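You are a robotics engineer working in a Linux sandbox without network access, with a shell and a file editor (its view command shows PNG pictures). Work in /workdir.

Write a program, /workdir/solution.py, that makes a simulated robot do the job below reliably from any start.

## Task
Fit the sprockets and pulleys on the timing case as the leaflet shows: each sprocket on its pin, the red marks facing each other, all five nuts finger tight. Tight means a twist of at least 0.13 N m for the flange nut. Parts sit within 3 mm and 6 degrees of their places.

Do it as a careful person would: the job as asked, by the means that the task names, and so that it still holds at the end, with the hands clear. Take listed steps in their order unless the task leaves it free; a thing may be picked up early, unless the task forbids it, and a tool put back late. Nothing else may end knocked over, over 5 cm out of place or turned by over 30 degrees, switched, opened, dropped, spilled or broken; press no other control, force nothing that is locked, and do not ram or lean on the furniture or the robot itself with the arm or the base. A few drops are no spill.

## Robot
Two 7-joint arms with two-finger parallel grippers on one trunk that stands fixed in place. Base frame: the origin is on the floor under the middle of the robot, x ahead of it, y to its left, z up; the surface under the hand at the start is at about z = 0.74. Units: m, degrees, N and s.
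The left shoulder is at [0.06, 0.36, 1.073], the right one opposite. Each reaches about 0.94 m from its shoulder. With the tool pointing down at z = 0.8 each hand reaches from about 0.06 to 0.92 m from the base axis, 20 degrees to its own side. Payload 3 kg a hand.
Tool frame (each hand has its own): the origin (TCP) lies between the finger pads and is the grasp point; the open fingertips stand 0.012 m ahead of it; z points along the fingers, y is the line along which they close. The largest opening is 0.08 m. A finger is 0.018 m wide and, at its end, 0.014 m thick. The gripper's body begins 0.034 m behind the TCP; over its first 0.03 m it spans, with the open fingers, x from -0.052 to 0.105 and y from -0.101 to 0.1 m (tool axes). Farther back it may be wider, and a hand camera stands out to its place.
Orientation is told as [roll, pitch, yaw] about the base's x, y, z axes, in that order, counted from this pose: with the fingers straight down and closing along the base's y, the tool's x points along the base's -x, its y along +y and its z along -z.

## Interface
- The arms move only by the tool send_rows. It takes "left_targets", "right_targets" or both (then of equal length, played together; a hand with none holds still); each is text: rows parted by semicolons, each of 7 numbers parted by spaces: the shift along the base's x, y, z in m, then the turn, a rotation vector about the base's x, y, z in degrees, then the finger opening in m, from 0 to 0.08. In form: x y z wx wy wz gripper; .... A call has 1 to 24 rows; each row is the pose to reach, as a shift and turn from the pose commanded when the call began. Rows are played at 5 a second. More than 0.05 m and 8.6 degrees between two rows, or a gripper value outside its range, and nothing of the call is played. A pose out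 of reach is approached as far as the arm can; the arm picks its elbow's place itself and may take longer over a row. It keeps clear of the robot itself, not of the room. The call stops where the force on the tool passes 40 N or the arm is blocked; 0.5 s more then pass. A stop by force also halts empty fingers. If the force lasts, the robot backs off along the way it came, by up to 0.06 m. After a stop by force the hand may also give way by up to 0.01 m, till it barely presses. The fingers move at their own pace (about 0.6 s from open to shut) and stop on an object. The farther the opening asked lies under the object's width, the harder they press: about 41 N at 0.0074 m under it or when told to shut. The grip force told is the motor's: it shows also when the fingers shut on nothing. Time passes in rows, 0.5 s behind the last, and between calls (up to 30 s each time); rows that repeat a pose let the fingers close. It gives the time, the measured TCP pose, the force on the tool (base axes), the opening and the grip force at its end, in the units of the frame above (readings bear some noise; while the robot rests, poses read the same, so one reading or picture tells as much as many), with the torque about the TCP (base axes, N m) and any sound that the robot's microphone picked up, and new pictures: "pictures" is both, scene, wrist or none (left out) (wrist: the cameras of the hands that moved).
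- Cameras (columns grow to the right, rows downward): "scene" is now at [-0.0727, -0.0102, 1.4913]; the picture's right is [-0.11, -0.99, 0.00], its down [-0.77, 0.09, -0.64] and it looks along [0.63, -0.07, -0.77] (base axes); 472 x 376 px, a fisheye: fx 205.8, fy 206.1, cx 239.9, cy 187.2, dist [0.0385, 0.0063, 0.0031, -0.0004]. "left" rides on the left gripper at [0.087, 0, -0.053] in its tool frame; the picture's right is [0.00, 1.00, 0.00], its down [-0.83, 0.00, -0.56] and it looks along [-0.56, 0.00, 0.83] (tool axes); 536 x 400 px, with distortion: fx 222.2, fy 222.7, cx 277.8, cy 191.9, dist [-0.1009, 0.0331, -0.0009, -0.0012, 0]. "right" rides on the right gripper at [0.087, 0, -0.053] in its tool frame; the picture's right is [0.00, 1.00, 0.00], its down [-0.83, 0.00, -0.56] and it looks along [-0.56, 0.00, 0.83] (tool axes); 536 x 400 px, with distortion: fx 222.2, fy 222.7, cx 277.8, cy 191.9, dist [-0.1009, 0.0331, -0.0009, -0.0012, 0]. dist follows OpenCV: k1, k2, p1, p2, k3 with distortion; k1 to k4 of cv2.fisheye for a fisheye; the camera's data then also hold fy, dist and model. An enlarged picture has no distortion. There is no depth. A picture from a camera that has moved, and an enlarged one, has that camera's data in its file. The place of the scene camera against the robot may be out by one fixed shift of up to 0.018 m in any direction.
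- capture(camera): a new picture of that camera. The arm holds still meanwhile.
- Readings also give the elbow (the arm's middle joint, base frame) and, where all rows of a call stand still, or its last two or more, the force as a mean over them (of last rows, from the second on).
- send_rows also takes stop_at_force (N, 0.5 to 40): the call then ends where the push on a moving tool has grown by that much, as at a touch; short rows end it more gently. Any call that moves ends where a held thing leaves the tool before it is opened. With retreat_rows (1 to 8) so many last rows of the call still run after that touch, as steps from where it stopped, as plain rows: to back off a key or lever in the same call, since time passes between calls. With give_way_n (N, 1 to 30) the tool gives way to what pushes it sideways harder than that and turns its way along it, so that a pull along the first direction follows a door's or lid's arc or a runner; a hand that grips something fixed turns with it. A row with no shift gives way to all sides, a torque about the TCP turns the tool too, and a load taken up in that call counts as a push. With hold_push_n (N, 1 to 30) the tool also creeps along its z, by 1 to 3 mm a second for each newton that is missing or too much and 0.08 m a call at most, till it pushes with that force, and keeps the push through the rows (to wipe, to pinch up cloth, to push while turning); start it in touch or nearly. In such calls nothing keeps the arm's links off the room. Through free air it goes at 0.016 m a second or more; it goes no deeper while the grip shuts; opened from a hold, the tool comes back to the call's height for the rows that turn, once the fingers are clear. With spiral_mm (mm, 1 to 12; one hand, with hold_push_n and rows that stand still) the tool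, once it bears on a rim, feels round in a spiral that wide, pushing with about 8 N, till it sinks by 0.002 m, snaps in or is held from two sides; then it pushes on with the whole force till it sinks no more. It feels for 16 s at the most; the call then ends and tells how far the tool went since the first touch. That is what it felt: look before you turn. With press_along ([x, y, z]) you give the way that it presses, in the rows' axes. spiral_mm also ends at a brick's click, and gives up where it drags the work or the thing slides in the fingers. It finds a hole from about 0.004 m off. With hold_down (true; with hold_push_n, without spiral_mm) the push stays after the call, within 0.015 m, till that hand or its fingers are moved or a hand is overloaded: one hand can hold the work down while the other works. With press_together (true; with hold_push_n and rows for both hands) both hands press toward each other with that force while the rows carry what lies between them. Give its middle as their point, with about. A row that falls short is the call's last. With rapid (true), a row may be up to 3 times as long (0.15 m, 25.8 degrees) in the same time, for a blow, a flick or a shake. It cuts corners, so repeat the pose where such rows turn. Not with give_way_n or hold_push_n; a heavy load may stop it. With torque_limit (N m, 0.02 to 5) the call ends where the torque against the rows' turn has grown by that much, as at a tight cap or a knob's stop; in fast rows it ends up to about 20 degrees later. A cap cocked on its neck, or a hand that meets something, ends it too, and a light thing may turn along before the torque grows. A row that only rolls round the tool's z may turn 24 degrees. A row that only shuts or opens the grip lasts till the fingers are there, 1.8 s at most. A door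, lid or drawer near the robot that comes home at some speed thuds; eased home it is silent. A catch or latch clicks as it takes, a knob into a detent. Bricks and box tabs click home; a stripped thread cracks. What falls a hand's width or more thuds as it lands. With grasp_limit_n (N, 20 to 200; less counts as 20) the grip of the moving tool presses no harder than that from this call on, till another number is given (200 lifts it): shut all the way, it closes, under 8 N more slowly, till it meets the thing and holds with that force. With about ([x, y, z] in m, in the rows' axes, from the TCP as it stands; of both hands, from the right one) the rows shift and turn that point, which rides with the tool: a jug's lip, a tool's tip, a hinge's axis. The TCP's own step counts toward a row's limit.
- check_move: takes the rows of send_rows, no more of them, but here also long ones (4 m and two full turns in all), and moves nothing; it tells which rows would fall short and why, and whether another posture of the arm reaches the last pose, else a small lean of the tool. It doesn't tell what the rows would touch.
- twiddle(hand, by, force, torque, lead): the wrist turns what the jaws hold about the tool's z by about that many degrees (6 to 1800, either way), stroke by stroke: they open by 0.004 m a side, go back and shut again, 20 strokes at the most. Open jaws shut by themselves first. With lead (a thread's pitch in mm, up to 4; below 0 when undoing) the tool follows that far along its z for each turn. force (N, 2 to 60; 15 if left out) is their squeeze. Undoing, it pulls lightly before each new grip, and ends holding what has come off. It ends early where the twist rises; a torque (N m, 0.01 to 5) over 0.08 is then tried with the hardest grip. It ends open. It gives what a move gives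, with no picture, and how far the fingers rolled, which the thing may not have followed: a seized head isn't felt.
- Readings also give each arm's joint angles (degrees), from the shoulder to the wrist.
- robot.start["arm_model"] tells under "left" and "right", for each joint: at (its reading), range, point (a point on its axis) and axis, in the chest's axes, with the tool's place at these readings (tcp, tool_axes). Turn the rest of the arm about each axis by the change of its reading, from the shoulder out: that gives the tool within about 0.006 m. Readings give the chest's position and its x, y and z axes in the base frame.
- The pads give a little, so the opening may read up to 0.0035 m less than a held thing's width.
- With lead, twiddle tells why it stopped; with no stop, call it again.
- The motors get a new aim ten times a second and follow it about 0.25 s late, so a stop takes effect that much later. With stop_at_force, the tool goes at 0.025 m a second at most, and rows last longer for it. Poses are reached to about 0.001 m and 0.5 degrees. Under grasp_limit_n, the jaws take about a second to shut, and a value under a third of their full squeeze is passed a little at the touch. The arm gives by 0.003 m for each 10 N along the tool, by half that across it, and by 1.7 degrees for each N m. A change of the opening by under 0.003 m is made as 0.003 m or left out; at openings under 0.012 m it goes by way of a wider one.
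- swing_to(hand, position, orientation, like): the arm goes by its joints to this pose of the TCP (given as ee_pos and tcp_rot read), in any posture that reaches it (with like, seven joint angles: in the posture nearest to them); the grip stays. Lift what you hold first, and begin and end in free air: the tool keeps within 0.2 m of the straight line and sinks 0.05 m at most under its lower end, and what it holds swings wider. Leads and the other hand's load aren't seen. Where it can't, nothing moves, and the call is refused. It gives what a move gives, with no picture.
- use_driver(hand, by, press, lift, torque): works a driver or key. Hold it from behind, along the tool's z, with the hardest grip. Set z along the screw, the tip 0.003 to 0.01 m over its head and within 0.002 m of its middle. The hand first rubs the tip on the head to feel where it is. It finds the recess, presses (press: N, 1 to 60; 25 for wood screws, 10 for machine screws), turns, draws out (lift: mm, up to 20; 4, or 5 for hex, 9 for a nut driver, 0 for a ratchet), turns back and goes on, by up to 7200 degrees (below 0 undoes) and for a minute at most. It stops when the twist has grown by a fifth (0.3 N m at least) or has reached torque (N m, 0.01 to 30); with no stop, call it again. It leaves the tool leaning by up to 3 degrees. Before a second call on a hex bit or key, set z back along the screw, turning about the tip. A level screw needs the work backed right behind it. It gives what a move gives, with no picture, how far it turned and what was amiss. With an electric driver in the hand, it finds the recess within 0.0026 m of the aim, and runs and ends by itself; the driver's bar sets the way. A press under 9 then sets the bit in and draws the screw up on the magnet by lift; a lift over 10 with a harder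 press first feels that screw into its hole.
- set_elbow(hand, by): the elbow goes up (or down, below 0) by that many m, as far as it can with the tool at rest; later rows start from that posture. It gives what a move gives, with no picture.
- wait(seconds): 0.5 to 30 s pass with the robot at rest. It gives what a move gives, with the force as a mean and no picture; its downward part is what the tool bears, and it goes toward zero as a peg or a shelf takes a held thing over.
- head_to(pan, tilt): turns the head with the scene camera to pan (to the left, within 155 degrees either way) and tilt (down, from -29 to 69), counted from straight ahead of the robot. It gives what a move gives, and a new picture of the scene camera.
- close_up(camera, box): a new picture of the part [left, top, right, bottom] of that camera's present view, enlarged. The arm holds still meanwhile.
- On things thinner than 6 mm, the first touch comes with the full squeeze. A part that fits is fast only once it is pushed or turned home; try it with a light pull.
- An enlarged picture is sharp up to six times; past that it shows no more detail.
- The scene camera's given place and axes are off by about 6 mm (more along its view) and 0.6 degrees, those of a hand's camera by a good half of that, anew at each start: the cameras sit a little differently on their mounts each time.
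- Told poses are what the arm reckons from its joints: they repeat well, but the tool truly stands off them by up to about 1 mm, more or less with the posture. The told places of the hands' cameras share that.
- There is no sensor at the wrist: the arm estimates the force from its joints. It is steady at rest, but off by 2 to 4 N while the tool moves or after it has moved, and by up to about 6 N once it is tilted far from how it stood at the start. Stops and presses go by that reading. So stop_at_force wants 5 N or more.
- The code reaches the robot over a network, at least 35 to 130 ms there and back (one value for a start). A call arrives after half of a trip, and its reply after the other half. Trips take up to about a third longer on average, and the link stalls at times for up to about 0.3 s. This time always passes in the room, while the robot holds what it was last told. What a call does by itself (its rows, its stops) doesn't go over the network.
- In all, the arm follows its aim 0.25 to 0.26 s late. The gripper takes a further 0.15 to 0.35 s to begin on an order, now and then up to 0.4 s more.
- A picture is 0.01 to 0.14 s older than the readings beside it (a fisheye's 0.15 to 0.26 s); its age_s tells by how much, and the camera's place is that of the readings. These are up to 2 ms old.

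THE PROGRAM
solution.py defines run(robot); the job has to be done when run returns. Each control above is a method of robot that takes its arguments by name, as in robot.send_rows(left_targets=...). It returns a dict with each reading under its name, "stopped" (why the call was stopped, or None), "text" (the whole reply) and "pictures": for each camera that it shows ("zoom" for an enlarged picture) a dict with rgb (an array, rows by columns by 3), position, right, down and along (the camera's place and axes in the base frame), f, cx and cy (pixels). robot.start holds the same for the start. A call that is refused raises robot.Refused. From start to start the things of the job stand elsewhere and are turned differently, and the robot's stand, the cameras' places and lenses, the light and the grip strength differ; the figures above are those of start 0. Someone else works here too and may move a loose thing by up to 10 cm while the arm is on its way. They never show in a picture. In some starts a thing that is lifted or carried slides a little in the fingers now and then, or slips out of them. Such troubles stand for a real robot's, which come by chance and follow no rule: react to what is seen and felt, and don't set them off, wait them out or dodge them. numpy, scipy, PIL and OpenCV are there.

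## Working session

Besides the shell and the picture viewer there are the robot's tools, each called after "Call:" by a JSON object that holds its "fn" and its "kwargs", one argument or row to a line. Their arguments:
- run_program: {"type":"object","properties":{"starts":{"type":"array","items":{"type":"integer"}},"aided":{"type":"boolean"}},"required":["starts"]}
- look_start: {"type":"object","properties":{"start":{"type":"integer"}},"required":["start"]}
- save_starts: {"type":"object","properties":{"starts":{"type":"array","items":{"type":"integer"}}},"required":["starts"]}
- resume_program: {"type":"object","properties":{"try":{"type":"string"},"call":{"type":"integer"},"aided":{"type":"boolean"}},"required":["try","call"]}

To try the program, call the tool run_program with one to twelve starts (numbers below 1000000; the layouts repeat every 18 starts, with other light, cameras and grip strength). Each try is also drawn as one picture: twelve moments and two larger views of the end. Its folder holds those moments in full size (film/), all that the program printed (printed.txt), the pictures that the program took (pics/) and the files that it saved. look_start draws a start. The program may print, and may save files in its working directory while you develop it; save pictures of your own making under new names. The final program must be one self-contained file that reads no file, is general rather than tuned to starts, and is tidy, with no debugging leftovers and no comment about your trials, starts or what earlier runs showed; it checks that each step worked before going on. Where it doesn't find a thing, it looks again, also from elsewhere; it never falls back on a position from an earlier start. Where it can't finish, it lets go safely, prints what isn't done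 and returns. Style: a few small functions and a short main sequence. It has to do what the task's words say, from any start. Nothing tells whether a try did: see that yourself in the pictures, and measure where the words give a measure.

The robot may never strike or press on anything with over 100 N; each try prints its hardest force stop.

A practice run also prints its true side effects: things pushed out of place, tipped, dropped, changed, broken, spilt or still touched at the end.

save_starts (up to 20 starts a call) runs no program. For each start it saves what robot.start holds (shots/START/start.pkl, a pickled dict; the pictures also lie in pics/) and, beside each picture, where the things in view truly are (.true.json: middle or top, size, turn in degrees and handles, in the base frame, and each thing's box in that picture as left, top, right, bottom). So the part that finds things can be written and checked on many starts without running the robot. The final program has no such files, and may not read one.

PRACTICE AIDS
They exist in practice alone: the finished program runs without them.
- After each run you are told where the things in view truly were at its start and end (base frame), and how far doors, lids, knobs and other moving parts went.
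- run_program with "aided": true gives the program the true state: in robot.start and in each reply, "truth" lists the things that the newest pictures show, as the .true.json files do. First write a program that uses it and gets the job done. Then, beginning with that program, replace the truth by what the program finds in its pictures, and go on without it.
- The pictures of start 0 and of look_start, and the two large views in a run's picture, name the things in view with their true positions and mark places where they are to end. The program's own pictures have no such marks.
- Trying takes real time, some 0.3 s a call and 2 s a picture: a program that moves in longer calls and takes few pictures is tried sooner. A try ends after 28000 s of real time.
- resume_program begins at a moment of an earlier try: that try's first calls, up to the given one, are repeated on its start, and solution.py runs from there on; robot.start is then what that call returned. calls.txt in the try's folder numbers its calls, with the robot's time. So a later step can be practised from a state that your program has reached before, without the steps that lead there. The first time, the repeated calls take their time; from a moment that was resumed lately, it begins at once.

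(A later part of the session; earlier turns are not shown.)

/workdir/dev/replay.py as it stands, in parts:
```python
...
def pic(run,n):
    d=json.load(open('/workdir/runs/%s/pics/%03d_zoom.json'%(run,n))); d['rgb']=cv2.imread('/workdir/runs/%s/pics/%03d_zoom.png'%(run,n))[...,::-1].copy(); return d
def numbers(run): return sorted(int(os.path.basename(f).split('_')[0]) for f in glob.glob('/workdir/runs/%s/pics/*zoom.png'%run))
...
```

Call:
{"fn": "run_program", "kwargs": {
  "starts": [248,249,250,251,252,253,254,255,256,257,258,259]
}}

```text
start 248: the program ran to its end; ended at 1568 s after 569 calls; force stops 0; side effects: none; picture: runs/048_start248/film.png
truly, at the start (base frame, m): drive pin middle [0.583, 0.292, 0.752], turned -11.0 degrees; cam sprocket middle [0.428, 0.187, 0.755], turned 151.0 degrees; sprocket washer middle [0.79, 0.488, 0.756], turned -104.0 degrees; drive pin middle [0.549, 0.363, 0.752], turned 60.0 degrees; cam sprocket middle [0.72, 0.277, 0.755], turned 38.0 degrees; sprocket washer middle [0.777, 0.433, 0.756], turned -104.0 degrees; crank sprocket middle [0.534, -0.408, 0.753], turned -177.0 degrees; belt guide middle [0.833, -0.286, 0.756], turned -101.0 degrees; idler pulley middle [0.694, -0.444, 0.753], turned -13.0 degrees; tensioner pulley middle [0.74, -0.139, 0.753], turned -34.0 degrees; flange nut middle [0.628, -0.276, 0.746], turned 99.0 degrees; flange nut middle [0.75, -0.219, 0.746], turned -4.0 degrees; flange nut middle [0.515, -0.32, 0.746], turned 114.0 degrees; flange nut middle [0.589, -0.086, 0.746], turned -106.0 degrees; flange nut middle [0.729, -0.285, 0.746], turned -37.0 degrees; pin rack middle [0.6, 0.445, 0.748], turned -90.0 degrees
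truly, at the end (base frame, m): drive pin middle [0.701, 0.163, 0.768], turned 1.0 degrees; cam sprocket middle [0.603, 0.163, 0.783], turned 0.0 degrees; sprocket washer middle [0.604, 0.163, 0.8], turned -134.0 degrees; drive pin middle [0.619, 0.163, 0.768], turned -121.0 degrees; cam sprocket middle [0.717, 0.163, 0.783], turned 178.0 degrees; sprocket washer middle [0.717, 0.162, 0.8], turned -174.0 degrees; crank sprocket middle [0.66, -0.062, 0.781], turned -88.0 degrees; belt guide middle [0.66, -0.062, 0.796], turned -92.0 degrees; idler pulley middle [0.726, 0.033, 0.781], turned 27.0 degrees; tensioner pulley middle [0.594, 0.046, 0.781], turned 7.0 degrees; flange nut middle [0.66, -0.062, 0.804], turned 97.0 degrees; flange nut middle [0.603, 0.163, 0.809], turned -11.0 degrees; flange nut middle [0.726, 0.033, 0.801], turned 120.0 degrees; flange nut middle [0.717, 0.163, 0.809], turned -10.0 degrees; flange nut middle [0.594, 0.046, 0.801], turned 10.0 degrees; pin rack middle [0.6, 0.445, 0.748], turned -90.0 degrees

start 249: the program ran to its end; ended at 1632 s after 603 calls; force stops 0; side effects: none; picture: runs/048_start249/film.png
truly, at the start (base frame, m): drive pin middle [0.616, 0.442, 0.752], turned 97.0 degrees; cam sprocket middle [0.497, 0.219, 0.755], turned 163.0 degrees; sprocket washer middle [0.674, 0.39, 0.756], turned -85.0 degrees; drive pin middle [0.807, 0.09, 0.752], turned -28.0 degrees; cam sprocket middle [0.798, 0.263, 0.755], turned -94.0 degrees; sprocket washer middle [0.679, 0.334, 0.756], turned -85.0 degrees; crank sprocket middle [0.773, -0.284, 0.753], turned -93.0 degrees; belt guide middle [0.882, -0.381, 0.756], turned -122.0 degrees; idler pulley middle [0.565, -0.26, 0.753], turned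 73.0 degrees; tensioner pulley middle [0.655, -0.505, 0.753], turned 173.0 degrees; flange nut middle [0.609, -0.187, 0.746], turned 147.0 degrees; flange nut middle [0.71, -0.433, 0.746], turned -113.0 degrees; flange nut middle [0.656, -0.392, 0.746], turned -14.0 degrees; flange nut middle [0.497, -0.146, 0.746], turned 101.0 degrees; flange nut middle [0.611, -0.359, 0.746], turned 129.0 degrees; pin rack middle [0.6, 0.345, 0.748], turned -90.0 degrees
truly, at the end (base frame, m): drive pin middle [0.619, 0.063, 0.768], turned -83.0 degrees; cam sprocket middle [0.603, 0.063, 0.783], turned 1.0 degrees; sprocket washer middle [0.603, 0.062, 0.8], turned -114.0 degrees; drive pin middle [0.701, 0.063, 0.768], turned -7.0 degrees; cam sprocket middle [0.717, 0.063, 0.783], turned -178.0 degrees; sprocket washer middle [0.717, 0.062, 0.8], turned -66.0 degrees; crank sprocket middle [0.66, -0.162, 0.781], turned -88.0 degrees; belt guide middle [0.661, -0.162, 0.796], turned -123.0 degrees; idler pulley middle [0.726, -0.067, 0.781], turned 83.0 degrees; tensioner pulley middle [0.594, -0.054, 0.781], turned -147.0 degrees; flange nut middle [0.717, 0.063, 0.809], turned -115.0 degrees; flange nut middle [0.726, -0.067, 0.801], turned -70.0 degrees; flange nut middle [0.594, -0.054, 0.801], turned 0.0 degrees; flange nut middle [0.603, 0.063, 0.809], turned 105.0 degrees; flange nut middle [0.66, -0.162, 0.804], turned 145.0 degrees

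start 250: the program ran to its end; ended at 1681 s after 628 calls; force stops 0; side effects: none; picture: runs/048_start250/film.png
truly, at the start (base frame, m): drive pin middle [0.69, 0.276, 0.752], turned -86.0 degrees; cam sprocket middle [0.477, 0.299, 0.755], turned 118.0 degrees; sprocket washer middle [0.688, 0.516, 0.756], turned -103.0 degrees; drive pin middle [0.445, 0.438, 0.752], turned -21.0 degrees; cam sprocket middle [0.789, 0.378, 0.755], turned -5.0 degrees; sprocket washer middle [0.676, 0.461, 0.756], turned -103.0 degrees; crank sprocket middle [0.497, -0.209, 0.753], turned -163.0 degrees; belt guide middle [0.753, -0.185, 0.756], turned -63.0 degrees; idler pulley middle [0.766, -0.063, 0.753], turned -103.0 degrees; tensioner pulley middle [0.471, -0.038, 0.753], turned -3.0 degrees; flange nut middle [0.554, -0.103, 0.746], turned -171.0 degrees; flange nut middle [0.813, -0.416, 0.746], turned 145.0 degrees; flange nut middle [0.749, -0.315, 0.746], turned -106.0 degrees; flange nut middle [0.654, -0.203, 0.746], turned -75.0 degrees; flange nut middle [0.675, -0.403, 0.746], turned 44.0 degrees; pin rack middle [0.6, 0.445, 0.748], turned -90.0 degrees
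truly, at the end (base frame, m): drive pin middle [0.701, 0.163, 0.768], turned -145.0 degrees; cam sprocket middle [0.603, 0.163, 0.783], turned -2.0 degrees; sprocket washer middle [0.603, 0.163, 0.8], turned -133.0 degrees; drive pin middle [0.619, 0.163, 0.768], turned 149.0 degrees; cam sprocket middle [0.717, 0.163, 0.783], turned -179.0 degrees; sprocket washer middle [0.716, 0.163, 0.8], turned -163.0 degrees; crank sprocket middle [0.66, -0.062, 0.781], turned -88.0 degrees; belt guide middle [0.661, -0.062, 0.796], turned -53.0 degrees; idler pulley middle [0.726, 0.033, 0.781], turned -43.0 degrees; tensioner pulley middle [0.594, 0.046, 0.781], turned -3.0 degrees; flange nut middle [0.717, 0.163, 0.809], turned 172.0 degrees; flange nut middle [0.726, 0.033, 0.801], turned 60.0 degrees; flange nut middle [0.66, -0.062, 0.804], turned -78.0 degrees; flange nut middle [0.603, 0.163, 0.809], turned -68.0 degrees; flange nut middle [0.594, 0.046, 0.801], turned 70.0 degrees; pin rack middle [0.6, 0.445, 0.748], turned -90.0 degrees
drive pin at the far cam stud: the left hand was stopped: stopped in row 5 (left hand): the held thing left the tool; the commanded pose is now the measured one

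start 251: the program ran to its end; ended at 1788 s after 644 calls; force stops 0; side effects: none; picture: runs/048_start251/film.png
truly, at the start (base frame, m): drive pin middle [0.612, 0.426, 0.752], turned -122.0 degrees; cam sprocket middle [0.473, 0.224, 0.755], turned 90.0 degrees; sprocket washer middle [0.745, 0.414, 0.756], turned -96.0 degrees; drive pin middle [0.74, 0.533, 0.752], turned -93.0 degrees; cam sprocket middle [0.7, 0.227, 0.755], turned -56.0 degrees; sprocket washer middle [0.739, 0.359, 0.756], turned -96.0 degrees; crank sprocket middle [0.631, -0.221, 0.753], turned -13.0 degrees; belt guide middle [0.729, -0.387, 0.756], turned -95.0 degrees; idler pulley middle [0.543, -0.353, 0.753], turned 67.0 degrees; tensioner pulley middle [0.912, -0.291, 0.753], turned -59.0 degrees; flange nut middle [0.689, -0.158, 0.746], turned 175.0 degrees; flange nut middle [0.492, -0.091, 0.746], turned -162.0 degrees; flange nut middle [0.724, -0.494, 0.746], turned 120.0 degrees; flange nut middle [0.731, 0.002, 0.746], turned 77.0 degrees; flange nut middle [0.61, -0.312, 0.746], turned -87.0 degrees; guide rest middle [0.729, -0.387, 0.747], turned -95.0 degrees
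truly, at the end (base frame, m): drive pin middle [0.651, 0.113, 0.768], turned -128.0 degrees; cam sprocket middle [0.553, 0.113, 0.783], turned -1.0 degrees; sprocket washer middle [0.553, 0.113, 0.8], turned -126.0 degrees; drive pin middle [0.569, 0.113, 0.768], turned 79.0 degrees; cam sprocket middle [0.667, 0.113, 0.783], turned -178.0 degrees; sprocket washer middle [0.667, 0.113, 0.8], turned -166.0 degrees; crank sprocket middle [0.61, -0.112, 0.781], turned -89.0 degrees; belt guide middle [0.609, -0.112, 0.796], turned -75.0 degrees; idler pulley middle [0.676, -0.017, 0.781], turned 97.0 degrees; tensioner pulley middle [0.544, -0.004, 0.781], turned -19.0 degrees; flange nut middle [0.553, 0.113, 0.809], turned 60.0 degrees; flange nut middle [0.667, 0.113, 0.809], turned 169.0 degrees; flange nut middle [0.676, -0.017, 0.801], turned 179.0 degrees; flange nut middle [0.61, -0.112, 0.804], turned 89.0 degrees; flange nut middle [0.544, -0.004, 0.801], turned -50.0 degrees; pin rack middle [0.55, 0.395, 0.748], turned -90.0 degrees
tensioner pulley at the tensioner stud: the fingers did not get hold of it

start 252: the program ran to its end; ended at 1576 s after 574 calls; force stops 1, the hardest at 40 N; side effects: none; picture: runs/048_start252/film.png
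truly, at the start (base frame, m): drive pin middle [0.781, 0.14, 0.752], turned 49.0 degrees; cam sprocket middle [0.53, 0.13, 0.755], turned -122.0 degrees; sprocket washer middle [0.718, 0.338, 0.756], turned -86.0 degrees; drive pin middle [0.671, 0.192, 0.752], turned -4.0 degrees; cam sprocket middle [0.846, 0.302, 0.755], turned 172.0 degrees; sprocket washer middle [0.722, 0.283, 0.756], turned -86.0 degrees; crank sprocket middle [0.7, -0.605, 0.753], turned -149.0 degrees; belt guide middle [0.936, -0.398, 0.756], turned -80.0 degrees; idler pulley middle [0.565, -0.293, 0.753], turned 177.0 degrees; tensioner pulley middle [0.812, -0.184, 0.753], turned -157.0 degrees; flange nut middle [0.746, -0.351, 0.746], turned 149.0 degrees; flange nut middle [0.649, -0.434, 0.746], turned -80.0 degrees; flange nut middle [0.765, -0.528, 0.746], turned -156.0 degrees; flange nut middle [0.843, -0.382, 0.746], turned 30.0 degrees; flange nut middle [0.637, -0.347, 0.746], turned -135.0 degrees; pin rack middle [0.65, 0.295, 0.748], turned -90.0 degrees
truly, at the end (base frame, m): drive pin middle [0.751, 0.013, 0.768], turned 59.0 degrees; cam sprocket middle [0.767, 0.013, 0.783], turned 179.0 degrees; sprocket washer middle [0.653, 0.013, 0.8], turned -115.0 degrees; drive pin middle [0.669, 0.013, 0.768], turned -170.0 degrees; cam sprocket middle [0.653, 0.013, 0.783], turned -1.0 degrees; sprocket washer middle [0.767, 0.014, 0.8], turned -69.0 degrees; crank sprocket middle [0.71, -0.212, 0.781], turned -89.0 degrees; belt guide middle [0.71, -0.213, 0.796], turned -132.0 degrees; idler pulley middle [0.776, -0.117, 0.781], turned -174.0 degrees; tensioner pulley middle [0.644, -0.104, 0.781], turned -97.0 degrees; flange nut middle [0.767, 0.013, 0.809],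 turned 155.0 degrees; flange nut middle [0.644, -0.104, 0.801], turned -71.0 degrees; flange nut middle [0.776, -0.117, 0.801], turned -130.0 degrees; flange nut middle [0.71, -0.212, 0.804], turned 16.0 degrees; flange nut middle [0.653, 0.013, 0.809], turned -144.0 degrees

start 253: the program ran to its end; ended at 886 s after 445 calls; force stops 1, the hardest at 40 N; side effects: none; picture: runs/048_start253/film.png
truly, at the start (base frame, m): drive pin middle [0.62, 0.517, 0.752], turned 141.0 degrees; cam sprocket middle [0.44, 0.337, 0.755], turned -178.0 degrees; sprocket washer middle [0.642, 0.384, 0.756], turned -67.0 degrees; drive pin middle [0.732, 0.048, 0.752], turned 96.0 degrees; cam sprocket middle [0.672, 0.198, 0.755], turned 90.0 degrees; sprocket washer middle [0.664, 0.333, 0.756], turned -67.0 degrees; crank sprocket middle [0.449, -0.454, 0.753], turned 7.0 degrees; belt guide middle [0.681, -0.448, 0.756], turned -124.0 degrees; idler pulley middle [0.581, -0.349, 0.753], turned -89.0 degrees; tensioner pulley middle [0.386, -0.036, 0.753], turned -54.0 degrees; flange nut middle [0.718, -0.565, 0.746], turned 177.0 degrees; flange nut middle [0.694, -0.146, 0.746], turned -64.0 degrees; flange nut middle [0.772, -0.302, 0.746], turned -5.0 degrees; flange nut middle [0.653, -0.264, 0.746], turned -2.0 degrees; flange nut middle [0.462, -0.079, 0.746], turned -55.0 degrees; pin rack middle [0.55, 0.345, 0.748], turned -90.0 degrees
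truly, at the end (base frame, m): drive pin middle [0.569, 0.063, 0.768], turned -56.0 degrees; cam sprocket middle [0.553, 0.063, 0.783], turned 3.0 degrees; sprocket washer middle [0.552, 0.063, 0.8], turned -99.0 degrees; drive pin middle [0.651, 0.063, 0.768], turned 106.0 degrees; cam sprocket middle [0.667, 0.063, 0.783], turned -180.0 degrees; sprocket washer middle [0.667, 0.063, 0.8], turned -70.0 degrees; crank sprocket middle [0.545, -0.37, 0.767], turned -29.0 degrees; belt guide middle [0.681, -0.448, 0.756], turned -124.0 degrees; idler pulley middle [0.584, -0.348, 0.753], turned -88.0 degrees; tensioner pulley middle [0.386, -0.036, 0.753], turned -54.0 degrees; flange nut middle [0.718, -0.565, 0.746], turned 177.0 degrees; flange nut middle [0.694, -0.146, 0.746], turned -64.0 degrees; flange nut middle [0.772, -0.302, 0.746], turned -5.0 degrees; flange nut middle [0.653, -0.264, 0.746], turned -2.0 degrees; flange nut middle [0.462, -0.079, 0.746], turned -55.0 degrees; pin rack middle [0.55, 0.345, 0.748], turned -90.0 degrees
crank sprocket at the crank stud: the right hand was stopped: stopped in row 7 (right hand): the held thing left the tool; the commanded pose is now the measured one
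crank sprocket at the crank stud: the fingers did not get hold of it
crank sprocket at the crank stud: none can be gripped where it is
crank sprocket at the crank stud: the fingers did not get hold of it
crank sprocket at the crank stud: none can be gripped where it is
crank sprocket at the crank stud: none can be gripped where it is
crank sprocket at the crank stud: the fingers did not get hold of it
crank sprocket at the crank stud: the fingers did not get hold of it
crank sprocket at the crank stud: none can be gripped where it is
Stopped: too many attempts. Not fitted: crank sprocket (crank), belt guide (crank), tensioner pulley (tensioner), idler pulley (idler), flange nut (far cam), flange nut (near cam), flange nut (crank), flange nut (tensioner), flange nut (idler).

start 254: the program ran to its end; ended at 1752 s after 670 calls; force stops 1, the hardest at 40 N; side effects: none; picture: runs/048_start254/film.png
truly, at the start (base frame, m): drive pin middle [0.761, 0.415, 0.752], turned -161.0 degrees; cam sprocket middle [0.45, 0.204, 0.755], turned 24.0 degrees; sprocket washer middle [0.627, 0.44, 0.756], turned -84.0 degrees; drive pin middle [0.71, 0.371, 0.752], turned -98.0 degrees; cam sprocket middle [0.68, 0.278, 0.755], turned -110.0 degrees; sprocket washer middle [0.633, 0.385, 0.756], turned -84.0 degrees; crank sprocket middle [0.737, -0.5, 0.753], turned 104.0 degrees; belt guide middle [0.767, -0.37, 0.756], turned -114.0 degrees; idler pulley middle [0.673, -0.152, 0.753], turned -54.0 degrees; tensioner pulley middle [0.599, -0.281, 0.753], turned 79.0 degrees; flange nut middle [0.453, 0.076, 0.746], turned -116.0 degrees; flange nut middle [0.441, -0.42, 0.746], turned 34.0 degrees; flange nut middle [0.392, -0.04, 0.746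], turned -128.0 degrees; flange nut middle [0.84, -0.211, 0.746], turned 97.0 degrees; flange nut middle [0.537, -0.465, 0.746], turned -146.0 degrees; pin rack middle [0.55, 0.395, 0.748], turned -90.0 degrees
truly, at the end (base frame, m): drive pin middle [0.569, 0.113, 0.768], turned 11.0 degrees; cam sprocket middle [0.553, 0.113, 0.783], turned 1.0 degrees; sprocket washer middle [0.553, 0.113, 0.8], turned -122.0 degrees; drive pin middle [0.651, 0.113, 0.768], turned -97.0 degrees; cam sprocket middle [0.667, 0.113, 0.783], turned -178.0 degrees; sprocket washer middle [0.667, 0.113, 0.8], turned -55.0 degrees; crank sprocket middle [0.61, -0.112, 0.781], turned -93.0 degrees; belt guide middle [0.61, -0.112, 0.796], turned -94.0 degrees; idler pulley middle [0.676, -0.017, 0.781], turned -15.0 degrees; tensioner pulley middle [0.544, -0.004, 0.781], turned 98.0 degrees; flange nut middle [0.667, 0.113, 0.809], turned -130.0 degrees; flange nut middle [0.544, -0.004, 0.801], turned 59.0 degrees; flange nut middle [0.553, 0.113, 0.809], turned -137.0 degrees; flange nut middle [0.61, -0.112, 0.804], turned 43.0 degrees; flange nut middle [0.676, -0.017, 0.801], turned -120.0 degrees; pin rack middle [0.55, 0.395, 0.748], turned -90.0 degrees
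cam sprocket at the far cam stud: the left hand was stopped: stopped in row 5 (left hand): the held thing left the tool; the commanded pose is now the measured one
cam sprocket at the near cam stud: the right hand was stopped: stopped in row 4 (right hand): the held thing left the tool; the commanded pose is now the measured one

start 255: the program ran to its end; ended at 1666 s after 629 calls; force stops 1, the hardest at 40 N; side effects: none; picture: runs/048_start255/film.png
truly, at the start (base frame, m): cam sprocket middle [0.471, 0.382, 0.755], turned 91.0 degrees; sprocket washer middle [0.642, 0.523, 0.756], turned -96.0 degrees; drive pin middle [0.807, 0.42, 0.752], turned 94.0 degrees; cam sprocket middle [0.642, 0.353, 0.755], turned -90.0 degrees; sprocket washer middle [0.635, 0.467, 0.756], turned -96.0 degrees; crank sprocket middle [0.593, -0.225, 0.753], turned 157.0 degrees; belt guide middle [0.782, -0.233, 0.756], turned -84.0 degrees; idler pulley middle [0.7, -0.004, 0.753], turned -51.0 degrees; tensioner pulley middle [0.418, 0.07, 0.753], turned -148.0 degrees; flange nut middle [0.589, -0.109, 0.746], turned -22.0 degrees; flange nut middle [0.448, -0.097, 0.746], turned 149.0 degrees; flange nut middle [0.514, -0.292, 0.746], turned -103.0 degrees; flange nut middle [0.486, 0.023, 0.746], turned -17.0 degrees; flange nut middle [0.706, -0.168, 0.746], turned -67.0 degrees; timing leaflet middle [0.866, 0.151, 0.873], turned -89.0 degrees; washer rest middle [0.639, 0.495, 0.747], turned -96.0 degrees
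truly, at the end (base frame, m): cam sprocket middle [0.553, 0.213, 0.783], turned -3.0 degrees; sprocket washer middle [0.553, 0.213, 0.8], turned -125.0 degrees; drive pin middle [0.569, 0.213, 0.768], turned -122.0 degrees; cam sprocket middle [0.667, 0.213, 0.783], turned -177.0 degrees; sprocket washer middle [0.667, 0.213, 0.8], turned -156.0 degrees; crank sprocket middle [0.61, -0.012, 0.781], turned -90.0 degrees; belt guide middle [0.611, -0.012, 0.796], turned -68.0 degrees; idler pulley middle [0.676, 0.083, 0.781], turned -51.0 degrees; tensioner pulley middle [0.544, 0.096, 0.781], turned -157.0 degrees; flange nut middle [0.553, 0.213, 0.809], turned -64.0 degrees; flange nut middle [0.676, 0.083, 0.801], turned -60.0 degrees; flange nut middle [0.667, 0.213, 0.809], turned -62.0 degrees; flange nut middle [0.61, -0.012, 0.804], turned -83.0 degrees; pin rack middle [0.55, 0.495, 0.748], turned -90.0 degrees
drive pin at the far cam stud: it is not where it was seen

start 256: the program ran to its end; ended at 1692 s after 634 calls; force stops 0; side effects: none; picture: runs/048_start256/film.png
truly, at the start (base frame, m): drive pin middle [0.734, 0.35, 0.752], turned 68.0 degrees; cam sprocket middle [0.515, 0.155, 0.755], turned 139.0 degrees; sprocket washer middle [0.676, 0.416, 0.756], turned -85.0 degrees; drive pin middle [0.79, 0.154, 0.752], turned 53.0 degrees; cam sprocket middle [0.84, 0.337, 0.755], turned 68.0 degrees; sprocket washer middle [0.681, 0.36, 0.756], turned -85.0 degrees; crank sprocket middle [0.597, -0.283, 0.753], turned -60.0 degrees; belt guide middle [0.773, -0.345, 0.756], turned -101.0 degrees; idler pulley middle [0.716, -0.222, 0.753], turned 33.0 degrees; tensioner pulley middle [0.458, -0.089, 0.753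], turned -166.0 degrees; flange nut middle [0.766, -0.515, 0.746], turned -101.0 degrees; flange nut middle [0.706, -0.427, 0.746], turned -148.0 degrees; flange nut middle [0.891, -0.335, 0.746], turned 87.0 degrees; flange nut middle [0.605, -0.369, 0.746], turned 177.0 degrees; flange nut middle [0.546, -0.363, 0.746], turned 5.0 degrees; pin rack middle [0.6, 0.345, 0.748], turned -90.0 degrees
truly, at the end (base frame, m): drive pin middle [0.701, 0.063, 0.768], turned 61.0 degrees; cam sprocket middle [0.717, 0.063, 0.783], turned 179.0 degrees; sprocket washer middle [0.604, 0.063, 0.8], turned -112.0 degrees; drive pin middle [0.619, 0.063, 0.768], turned 146.0 degrees; cam sprocket middle [0.603, 0.063, 0.783], turned -2.0 degrees; sprocket washer middle [0.717, 0.063, 0.8], turned -65.0 degrees; crank sprocket middle [0.66, -0.162, 0.781], turned -88.0 degrees; belt guide middle [0.66, -0.162, 0.796], turned -81.0 degrees; idler pulley middle [0.726, -0.067, 0.781], turned 57.0 degrees; tensioner pulley middle [0.594, -0.054, 0.781], turned -166.0 degrees; flange nut middle [0.726, -0.067, 0.801], turned -70.0 degrees; flange nut middle [0.594, -0.054, 0.801], turned -117.0 degrees; flange nut middle [0.717, 0.063, 0.809], turned 53.0 degrees; flange nut middle [0.66, -0.162, 0.804], turned 154.0 degrees; flange nut middle [0.603, 0.063, 0.809], turned -8.0 degrees
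sprocket washer at the near cam stud: the left hand was stopped: stopped in row 5 (left hand): the held thing left the tool; the commanded pose is now the measured one

start 257: the program ran to its end; ended at 1621 s after 591 calls; force stops 0; side effects: none; picture: runs/048_start257/film.png
truly, at the start (base frame, m): drive pin middle [0.447, 0.073, 0.752], turned 99.0 degrees; cam sprocket middle [0.529, 0.22, 0.755], turned -13.0 degrees; sprocket washer middle [0.668, 0.382, 0.756], turned -101.0 degrees; drive pin middle [0.655, 0.166, 0.752], turned -2.0 degrees; cam sprocket middle [0.809, 0.388, 0.755], turned 31.0 degrees; sprocket washer middle [0.657, 0.327, 0.756], turned -101.0 degrees; crank sprocket middle [0.544, -0.201, 0.753], turned -141.0 degrees; belt guide middle [0.706, -0.422, 0.756], turned -118.0 degrees; idler pulley middle [0.673, -0.283, 0.753], turned -6.0 degrees; tensioner pulley middle [0.682, -0.198, 0.753], turned 173.0 degrees; flange nut middle [0.454, -0.124, 0.746], turned 50.0 degrees; flange nut middle [0.415, -0.373, 0.746], turned 95.0 degrees; flange nut middle [0.619, -0.506, 0.746], turned -67.0 degrees; flange nut middle [0.806, -0.336, 0.746], turned -175.0 degrees; flange nut middle [0.807, -0.239, 0.746], turned -111.0 degrees; pin rack middle [0.55, 0.345, 0.748], turned -90.0 degrees
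truly, at the end (base frame, m): drive pin middle [0.569, 0.063, 0.768], turned -128.0 degrees; cam sprocket middle [0.667, 0.063, 0.783], turned -180.0 degrees; sprocket washer middle [0.553, 0.062, 0.8], turned -132.0 degrees; drive pin middle [0.651, 0.063, 0.768], turned 14.0 degrees; cam sprocket middle [0.553, 0.063, 0.783], turned -1.0 degrees; sprocket washer middle [0.668, 0.063, 0.8], turned -171.0 degrees; crank sprocket middle [0.61, -0.162, 0.781], turned -89.0 degrees; belt guide middle [0.611, -0.162, 0.796], turned -98.0 degrees; idler pulley middle [0.676, -0.067, 0.781], turned 24.0 degrees; tensioner pulley middle [0.544, -0.054, 0.781], turned -157.0 degrees; flange nut middle [0.667, 0.063, 0.809], turned 36.0 degrees; flange nut middle [0.544, -0.054, 0.801], turned 120.0 degrees; flange nut middle [0.676, -0.067, 0.801], turned -69.0 degrees; flange nut middle [0.61, -0.162, 0.804], turned 148.0 degrees; flange nut middle [0.553, 0.063, 0.809], turned -133.0 degrees; pin rack middle [0.55, 0.345, 0.748], turned -90.0 degrees
flange nut at the near cam stud: the fingers did not get hold of it

start 258: the program ran to its end; ended at 1742 s after 630 calls; force stops 0; side effects: none; picture: runs/048_start258/film.png
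truly, at the start (base frame, m): drive pin middle [0.688, 0.13, 0.744], turned 93.0 degrees; cam sprocket middle [0.508, 0.147, 0.755], turned -146.0 degrees; sprocket washer middle [0.686, 0.385, 0.756], turned -92.0 degrees; cam sprocket middle [0.711, 0.241, 0.755], turned -91.0 degrees; sprocket washer middle [0.684, 0.329, 0.756], turned -92.0 degrees; crank sprocket middle [0.582, -0.327, 0.753], turned 123.0 degrees; belt guide middle [0.85, -0.342, 0.756], turned -115.0 degrees; idler pulley middle [0.679, -0.551, 0.753], turned 164.0 degrees; tensioner pulley middle [0.581, -0.22, 0.753], turned 100.0 degrees; flange nut middle [0.541, -0.086, 0.746], turned -138.0 degrees; flange nut middle [0.608, -0.451, 0.746], turned -157.0 degrees; flange nut middle [0.78, -0.16, 0.746], turned -86.0 degrees; flange nut middle [0.706, -0.281, 0.746], turned 107.0 degrees; flange nut middle [0.8, -0.071, 0.746], turned 7.0 degrees; pin rack middle [0.6, 0.345, 0.748], turned -90.0 degrees; washer rest middle [0.685, 0.357, 0.747], turned -92.0 degrees
truly, at the end (base frame, m): drive pin middle [0.701, 0.063, 0.768], turned -51.0 degrees; cam sprocket middle [0.603, 0.063, 0.783], turned -1.0 degrees; sprocket washer middle [0.604, 0.063, 0.8], turned -128.0 degrees; cam sprocket middle [0.717, 0.063, 0.783], turned -178.0 degrees; sprocket washer middle [0.718, 0.063, 0.8], turned -62.0 degrees; crank sprocket middle [0.66, -0.162, 0.781], turned -89.0 degrees; belt guide middle [0.66, -0.162, 0.796], turned -153.0 degrees; idler pulley middle [0.726, -0.067, 0.781], turned -156.0 degrees; tensioner pulley middle [0.594, -0.054, 0.781], turned 100.0 degrees; flange nut middle [0.603, 0.063, 0.809], turned -23.0 degrees; flange nut middle [0.726, -0.067, 0.801],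 turned -130.0 degrees; flange nut middle [0.717, 0.063, 0.809], turned -82.0 degrees; flange nut middle [0.66, -0.162, 0.804], turned 26.0 degrees; flange nut middle [0.594, -0.054, 0.801], turned 50.0 degrees

start 259: the program ran to its end; ended at 795 s after 433 calls; force stops 0; side effects: tg washer0 on the floor; picture: runs/048_start259/film.png
truly, at the start (base frame, m): drive pin middle [0.645, 0.418, 0.752], turned 152.0 degrees; cam sprocket middle [0.38, 0.097, 0.755], turned 9.0 degrees; sprocket washer middle [0.645, 0.325, 0.756], turned -88.0 degrees; drive pin middle [0.545, 0.184, 0.752], turned 30.0 degrees; cam sprocket middle [0.752, 0.306, 0.755], turned -162.0 degrees; sprocket washer middle [0.646, 0.269, 0.756], turned -88.0 degrees; crank sprocket middle [0.394, -0.374, 0.753], turned 45.0 degrees; belt guide middle [0.713, -0.273, 0.756], turned -105.0 degrees; idler pulley middle [0.811, -0.289, 0.753], turned 46.0 degrees; tensioner pulley middle [0.634, -0.384, 0.753], turned -157.0 degrees; flange nut middle [0.464, -0.068, 0.746], turned 12.0 degrees; flange nut middle [0.55, -0.179, 0.746], turned 30.0 degrees; flange nut middle [0.633, -0.28, 0.746], turned -58.0 degrees; flange nut middle [0.619, -0.472, 0.746], turned 68.0 degrees; flange nut middle [0.431, -0.31, 0.746], turned 177.0 degrees; washer rest middle [0.646, 0.297, 0.747], turned -88.0 degrees
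truly, at the end (base frame, m): drive pin middle [0.569, 0.113, 0.768], turned -31.0 degrees; cam sprocket middle [0.553, 0.113, 0.783], turned -2.0 degrees; sprocket washer middle [-1.429, 2.108, 0.002], turned 177.0 degrees; drive pin middle [0.651, 0.113, 0.768], turned 120.0 degrees; cam sprocket middle [0.667, 0.113, 0.783], turned 179.0 degrees; sprocket washer middle [0.667, 0.113, 0.8], turned -59.0 degrees; crank sprocket middle [0.394, -0.374, 0.753], turned 45.0 degrees; belt guide middle [0.713, -0.273, 0.756], turned -105.0 degrees; idler pulley middle [0.811, -0.289, 0.753], turned 46.0 degrees; tensioner pulley middle [0.634, -0.384, 0.753], turned -157.0 degrees; flange nut middle [0.464, -0.068, 0.746], turned 12.0 degrees; flange nut middle [0.55, -0.179, 0.746], turned 30.0 degrees; flange nut middle [0.633, -0.28, 0.746], turned -58.0 degrees; flange nut middle [0.619, -0.472, 0.746], turned 68.0 degrees; flange nut middle [0.431, -0.31, 0.746], turned 177.0 degrees; pin rack middle [0.55, 0.395, 0.748], turned -90.0 degrees
sprocket washer at the near cam stud: the left hand was stopped: stopped in row 5 (left hand): the held thing left the tool; the commanded pose is now the measured one
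sprocket washer at the near cam stud: none is to be seen
sprocket washer at the near cam stud: it is not where it was seen
sprocket washer at the near cam stud: it is not where it was seen
sprocket washer at the near cam stud: none is to be seen
sprocket washer at the near cam stud: none is to be seen
sprocket washer at the near cam stud: none is to be seen
sprocket washer at the near cam stud: none is to be seen
sprocket washer at the near cam stud: none is to be seen
Stopped: too many attempts. Not fitted: sprocket washer (near cam), crank sprocket (crank), belt guide (crank), tensioner pulley (tensioner), idler pulley (idler), flange nut (far cam), flange nut (near cam), flange nut (crank), flange nut (tensioner), flange nut (idler).
```

```bash
cd /workdir; md5sum solution.py dev/main.py dev/main_v10.py; for r in 048_start253 048_start259; do echo $r; ls runs/$r/pics | grep png | sed 's/_zoom.png//' | tr '\n' ' '; echo; ls runs/$r/film; done
```

```text
11a3ea5e85cffa263a6a05236ba47334  solution.py
11a3ea5e85cffa263a6a05236ba47334  dev/main.py
11a3ea5e85cffa263a6a05236ba47334  dev/main_v10.py
048_start253
000_left.png 000_right.png 000_scene.png 007 010 012 015 020 022 024 027 033 035 038 040 043 045 048 050 052 055 057 061 064 066 069 071 074 076 079 081 083 086 089 105 115 123 126 135 146 150 158 166 169 178 189 192 202 211 213 221 228 231 245 247 261 263 265 268 272 274 276 278 282 284 292 294 296 298 303 305 307 309 311 313 325 327 329 331 336 338 340 342 345 348 353 355 363 365 367 369 373 375 377 379 384 386 394 396 398 400 404 406 408 410 415 417 427 429 432 434 438 440 442 444 448 450 461 463 465 467 471 473 475 477 480 482 486 488 
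00_0s.png
01_33s.png
02_57s.png
03_97s.png
04_159s.png
05_204s.png
06_290s.png
07_360s.png
08_506s.png
09_704s.png
10_789s.png
11_886s.png
048_start259
000_left.png 000_right.png 000_scene.png 007 009 012 014 019 022 024 027 030 032 035 037 040 042 045 047 049 052 054 060 062 065 067 070 072 075 077 079 082 084 087 095 103 106 115 128 131 142 150 153 156 164 174 178 185 193 195 218 221 223 225 227 229 231 236 238 240 242 251 253 255 258 260 262 264 268 271 273 275 279 282 284 292 295 298 300 303 305 307 311 313 315 317 320 327 329 331 333 335 338 340 344 346 348 350 359 361 363 365 367 369 371 376 378 380 382 390 392 394 396 398 400 402 406 408 411 413 421 423 425 427 430 432 434 438 440 442 444 452 454 456 458 460 462 464 468 470 472 474 
00_0s.png
01_23s.png
02_59s.png
03_86s.png
04_146s.png
05_183s.png
06_257s.png
07_320s.png
08_453s.png
09_571s.png
10_745s.png
11_795s.png
```

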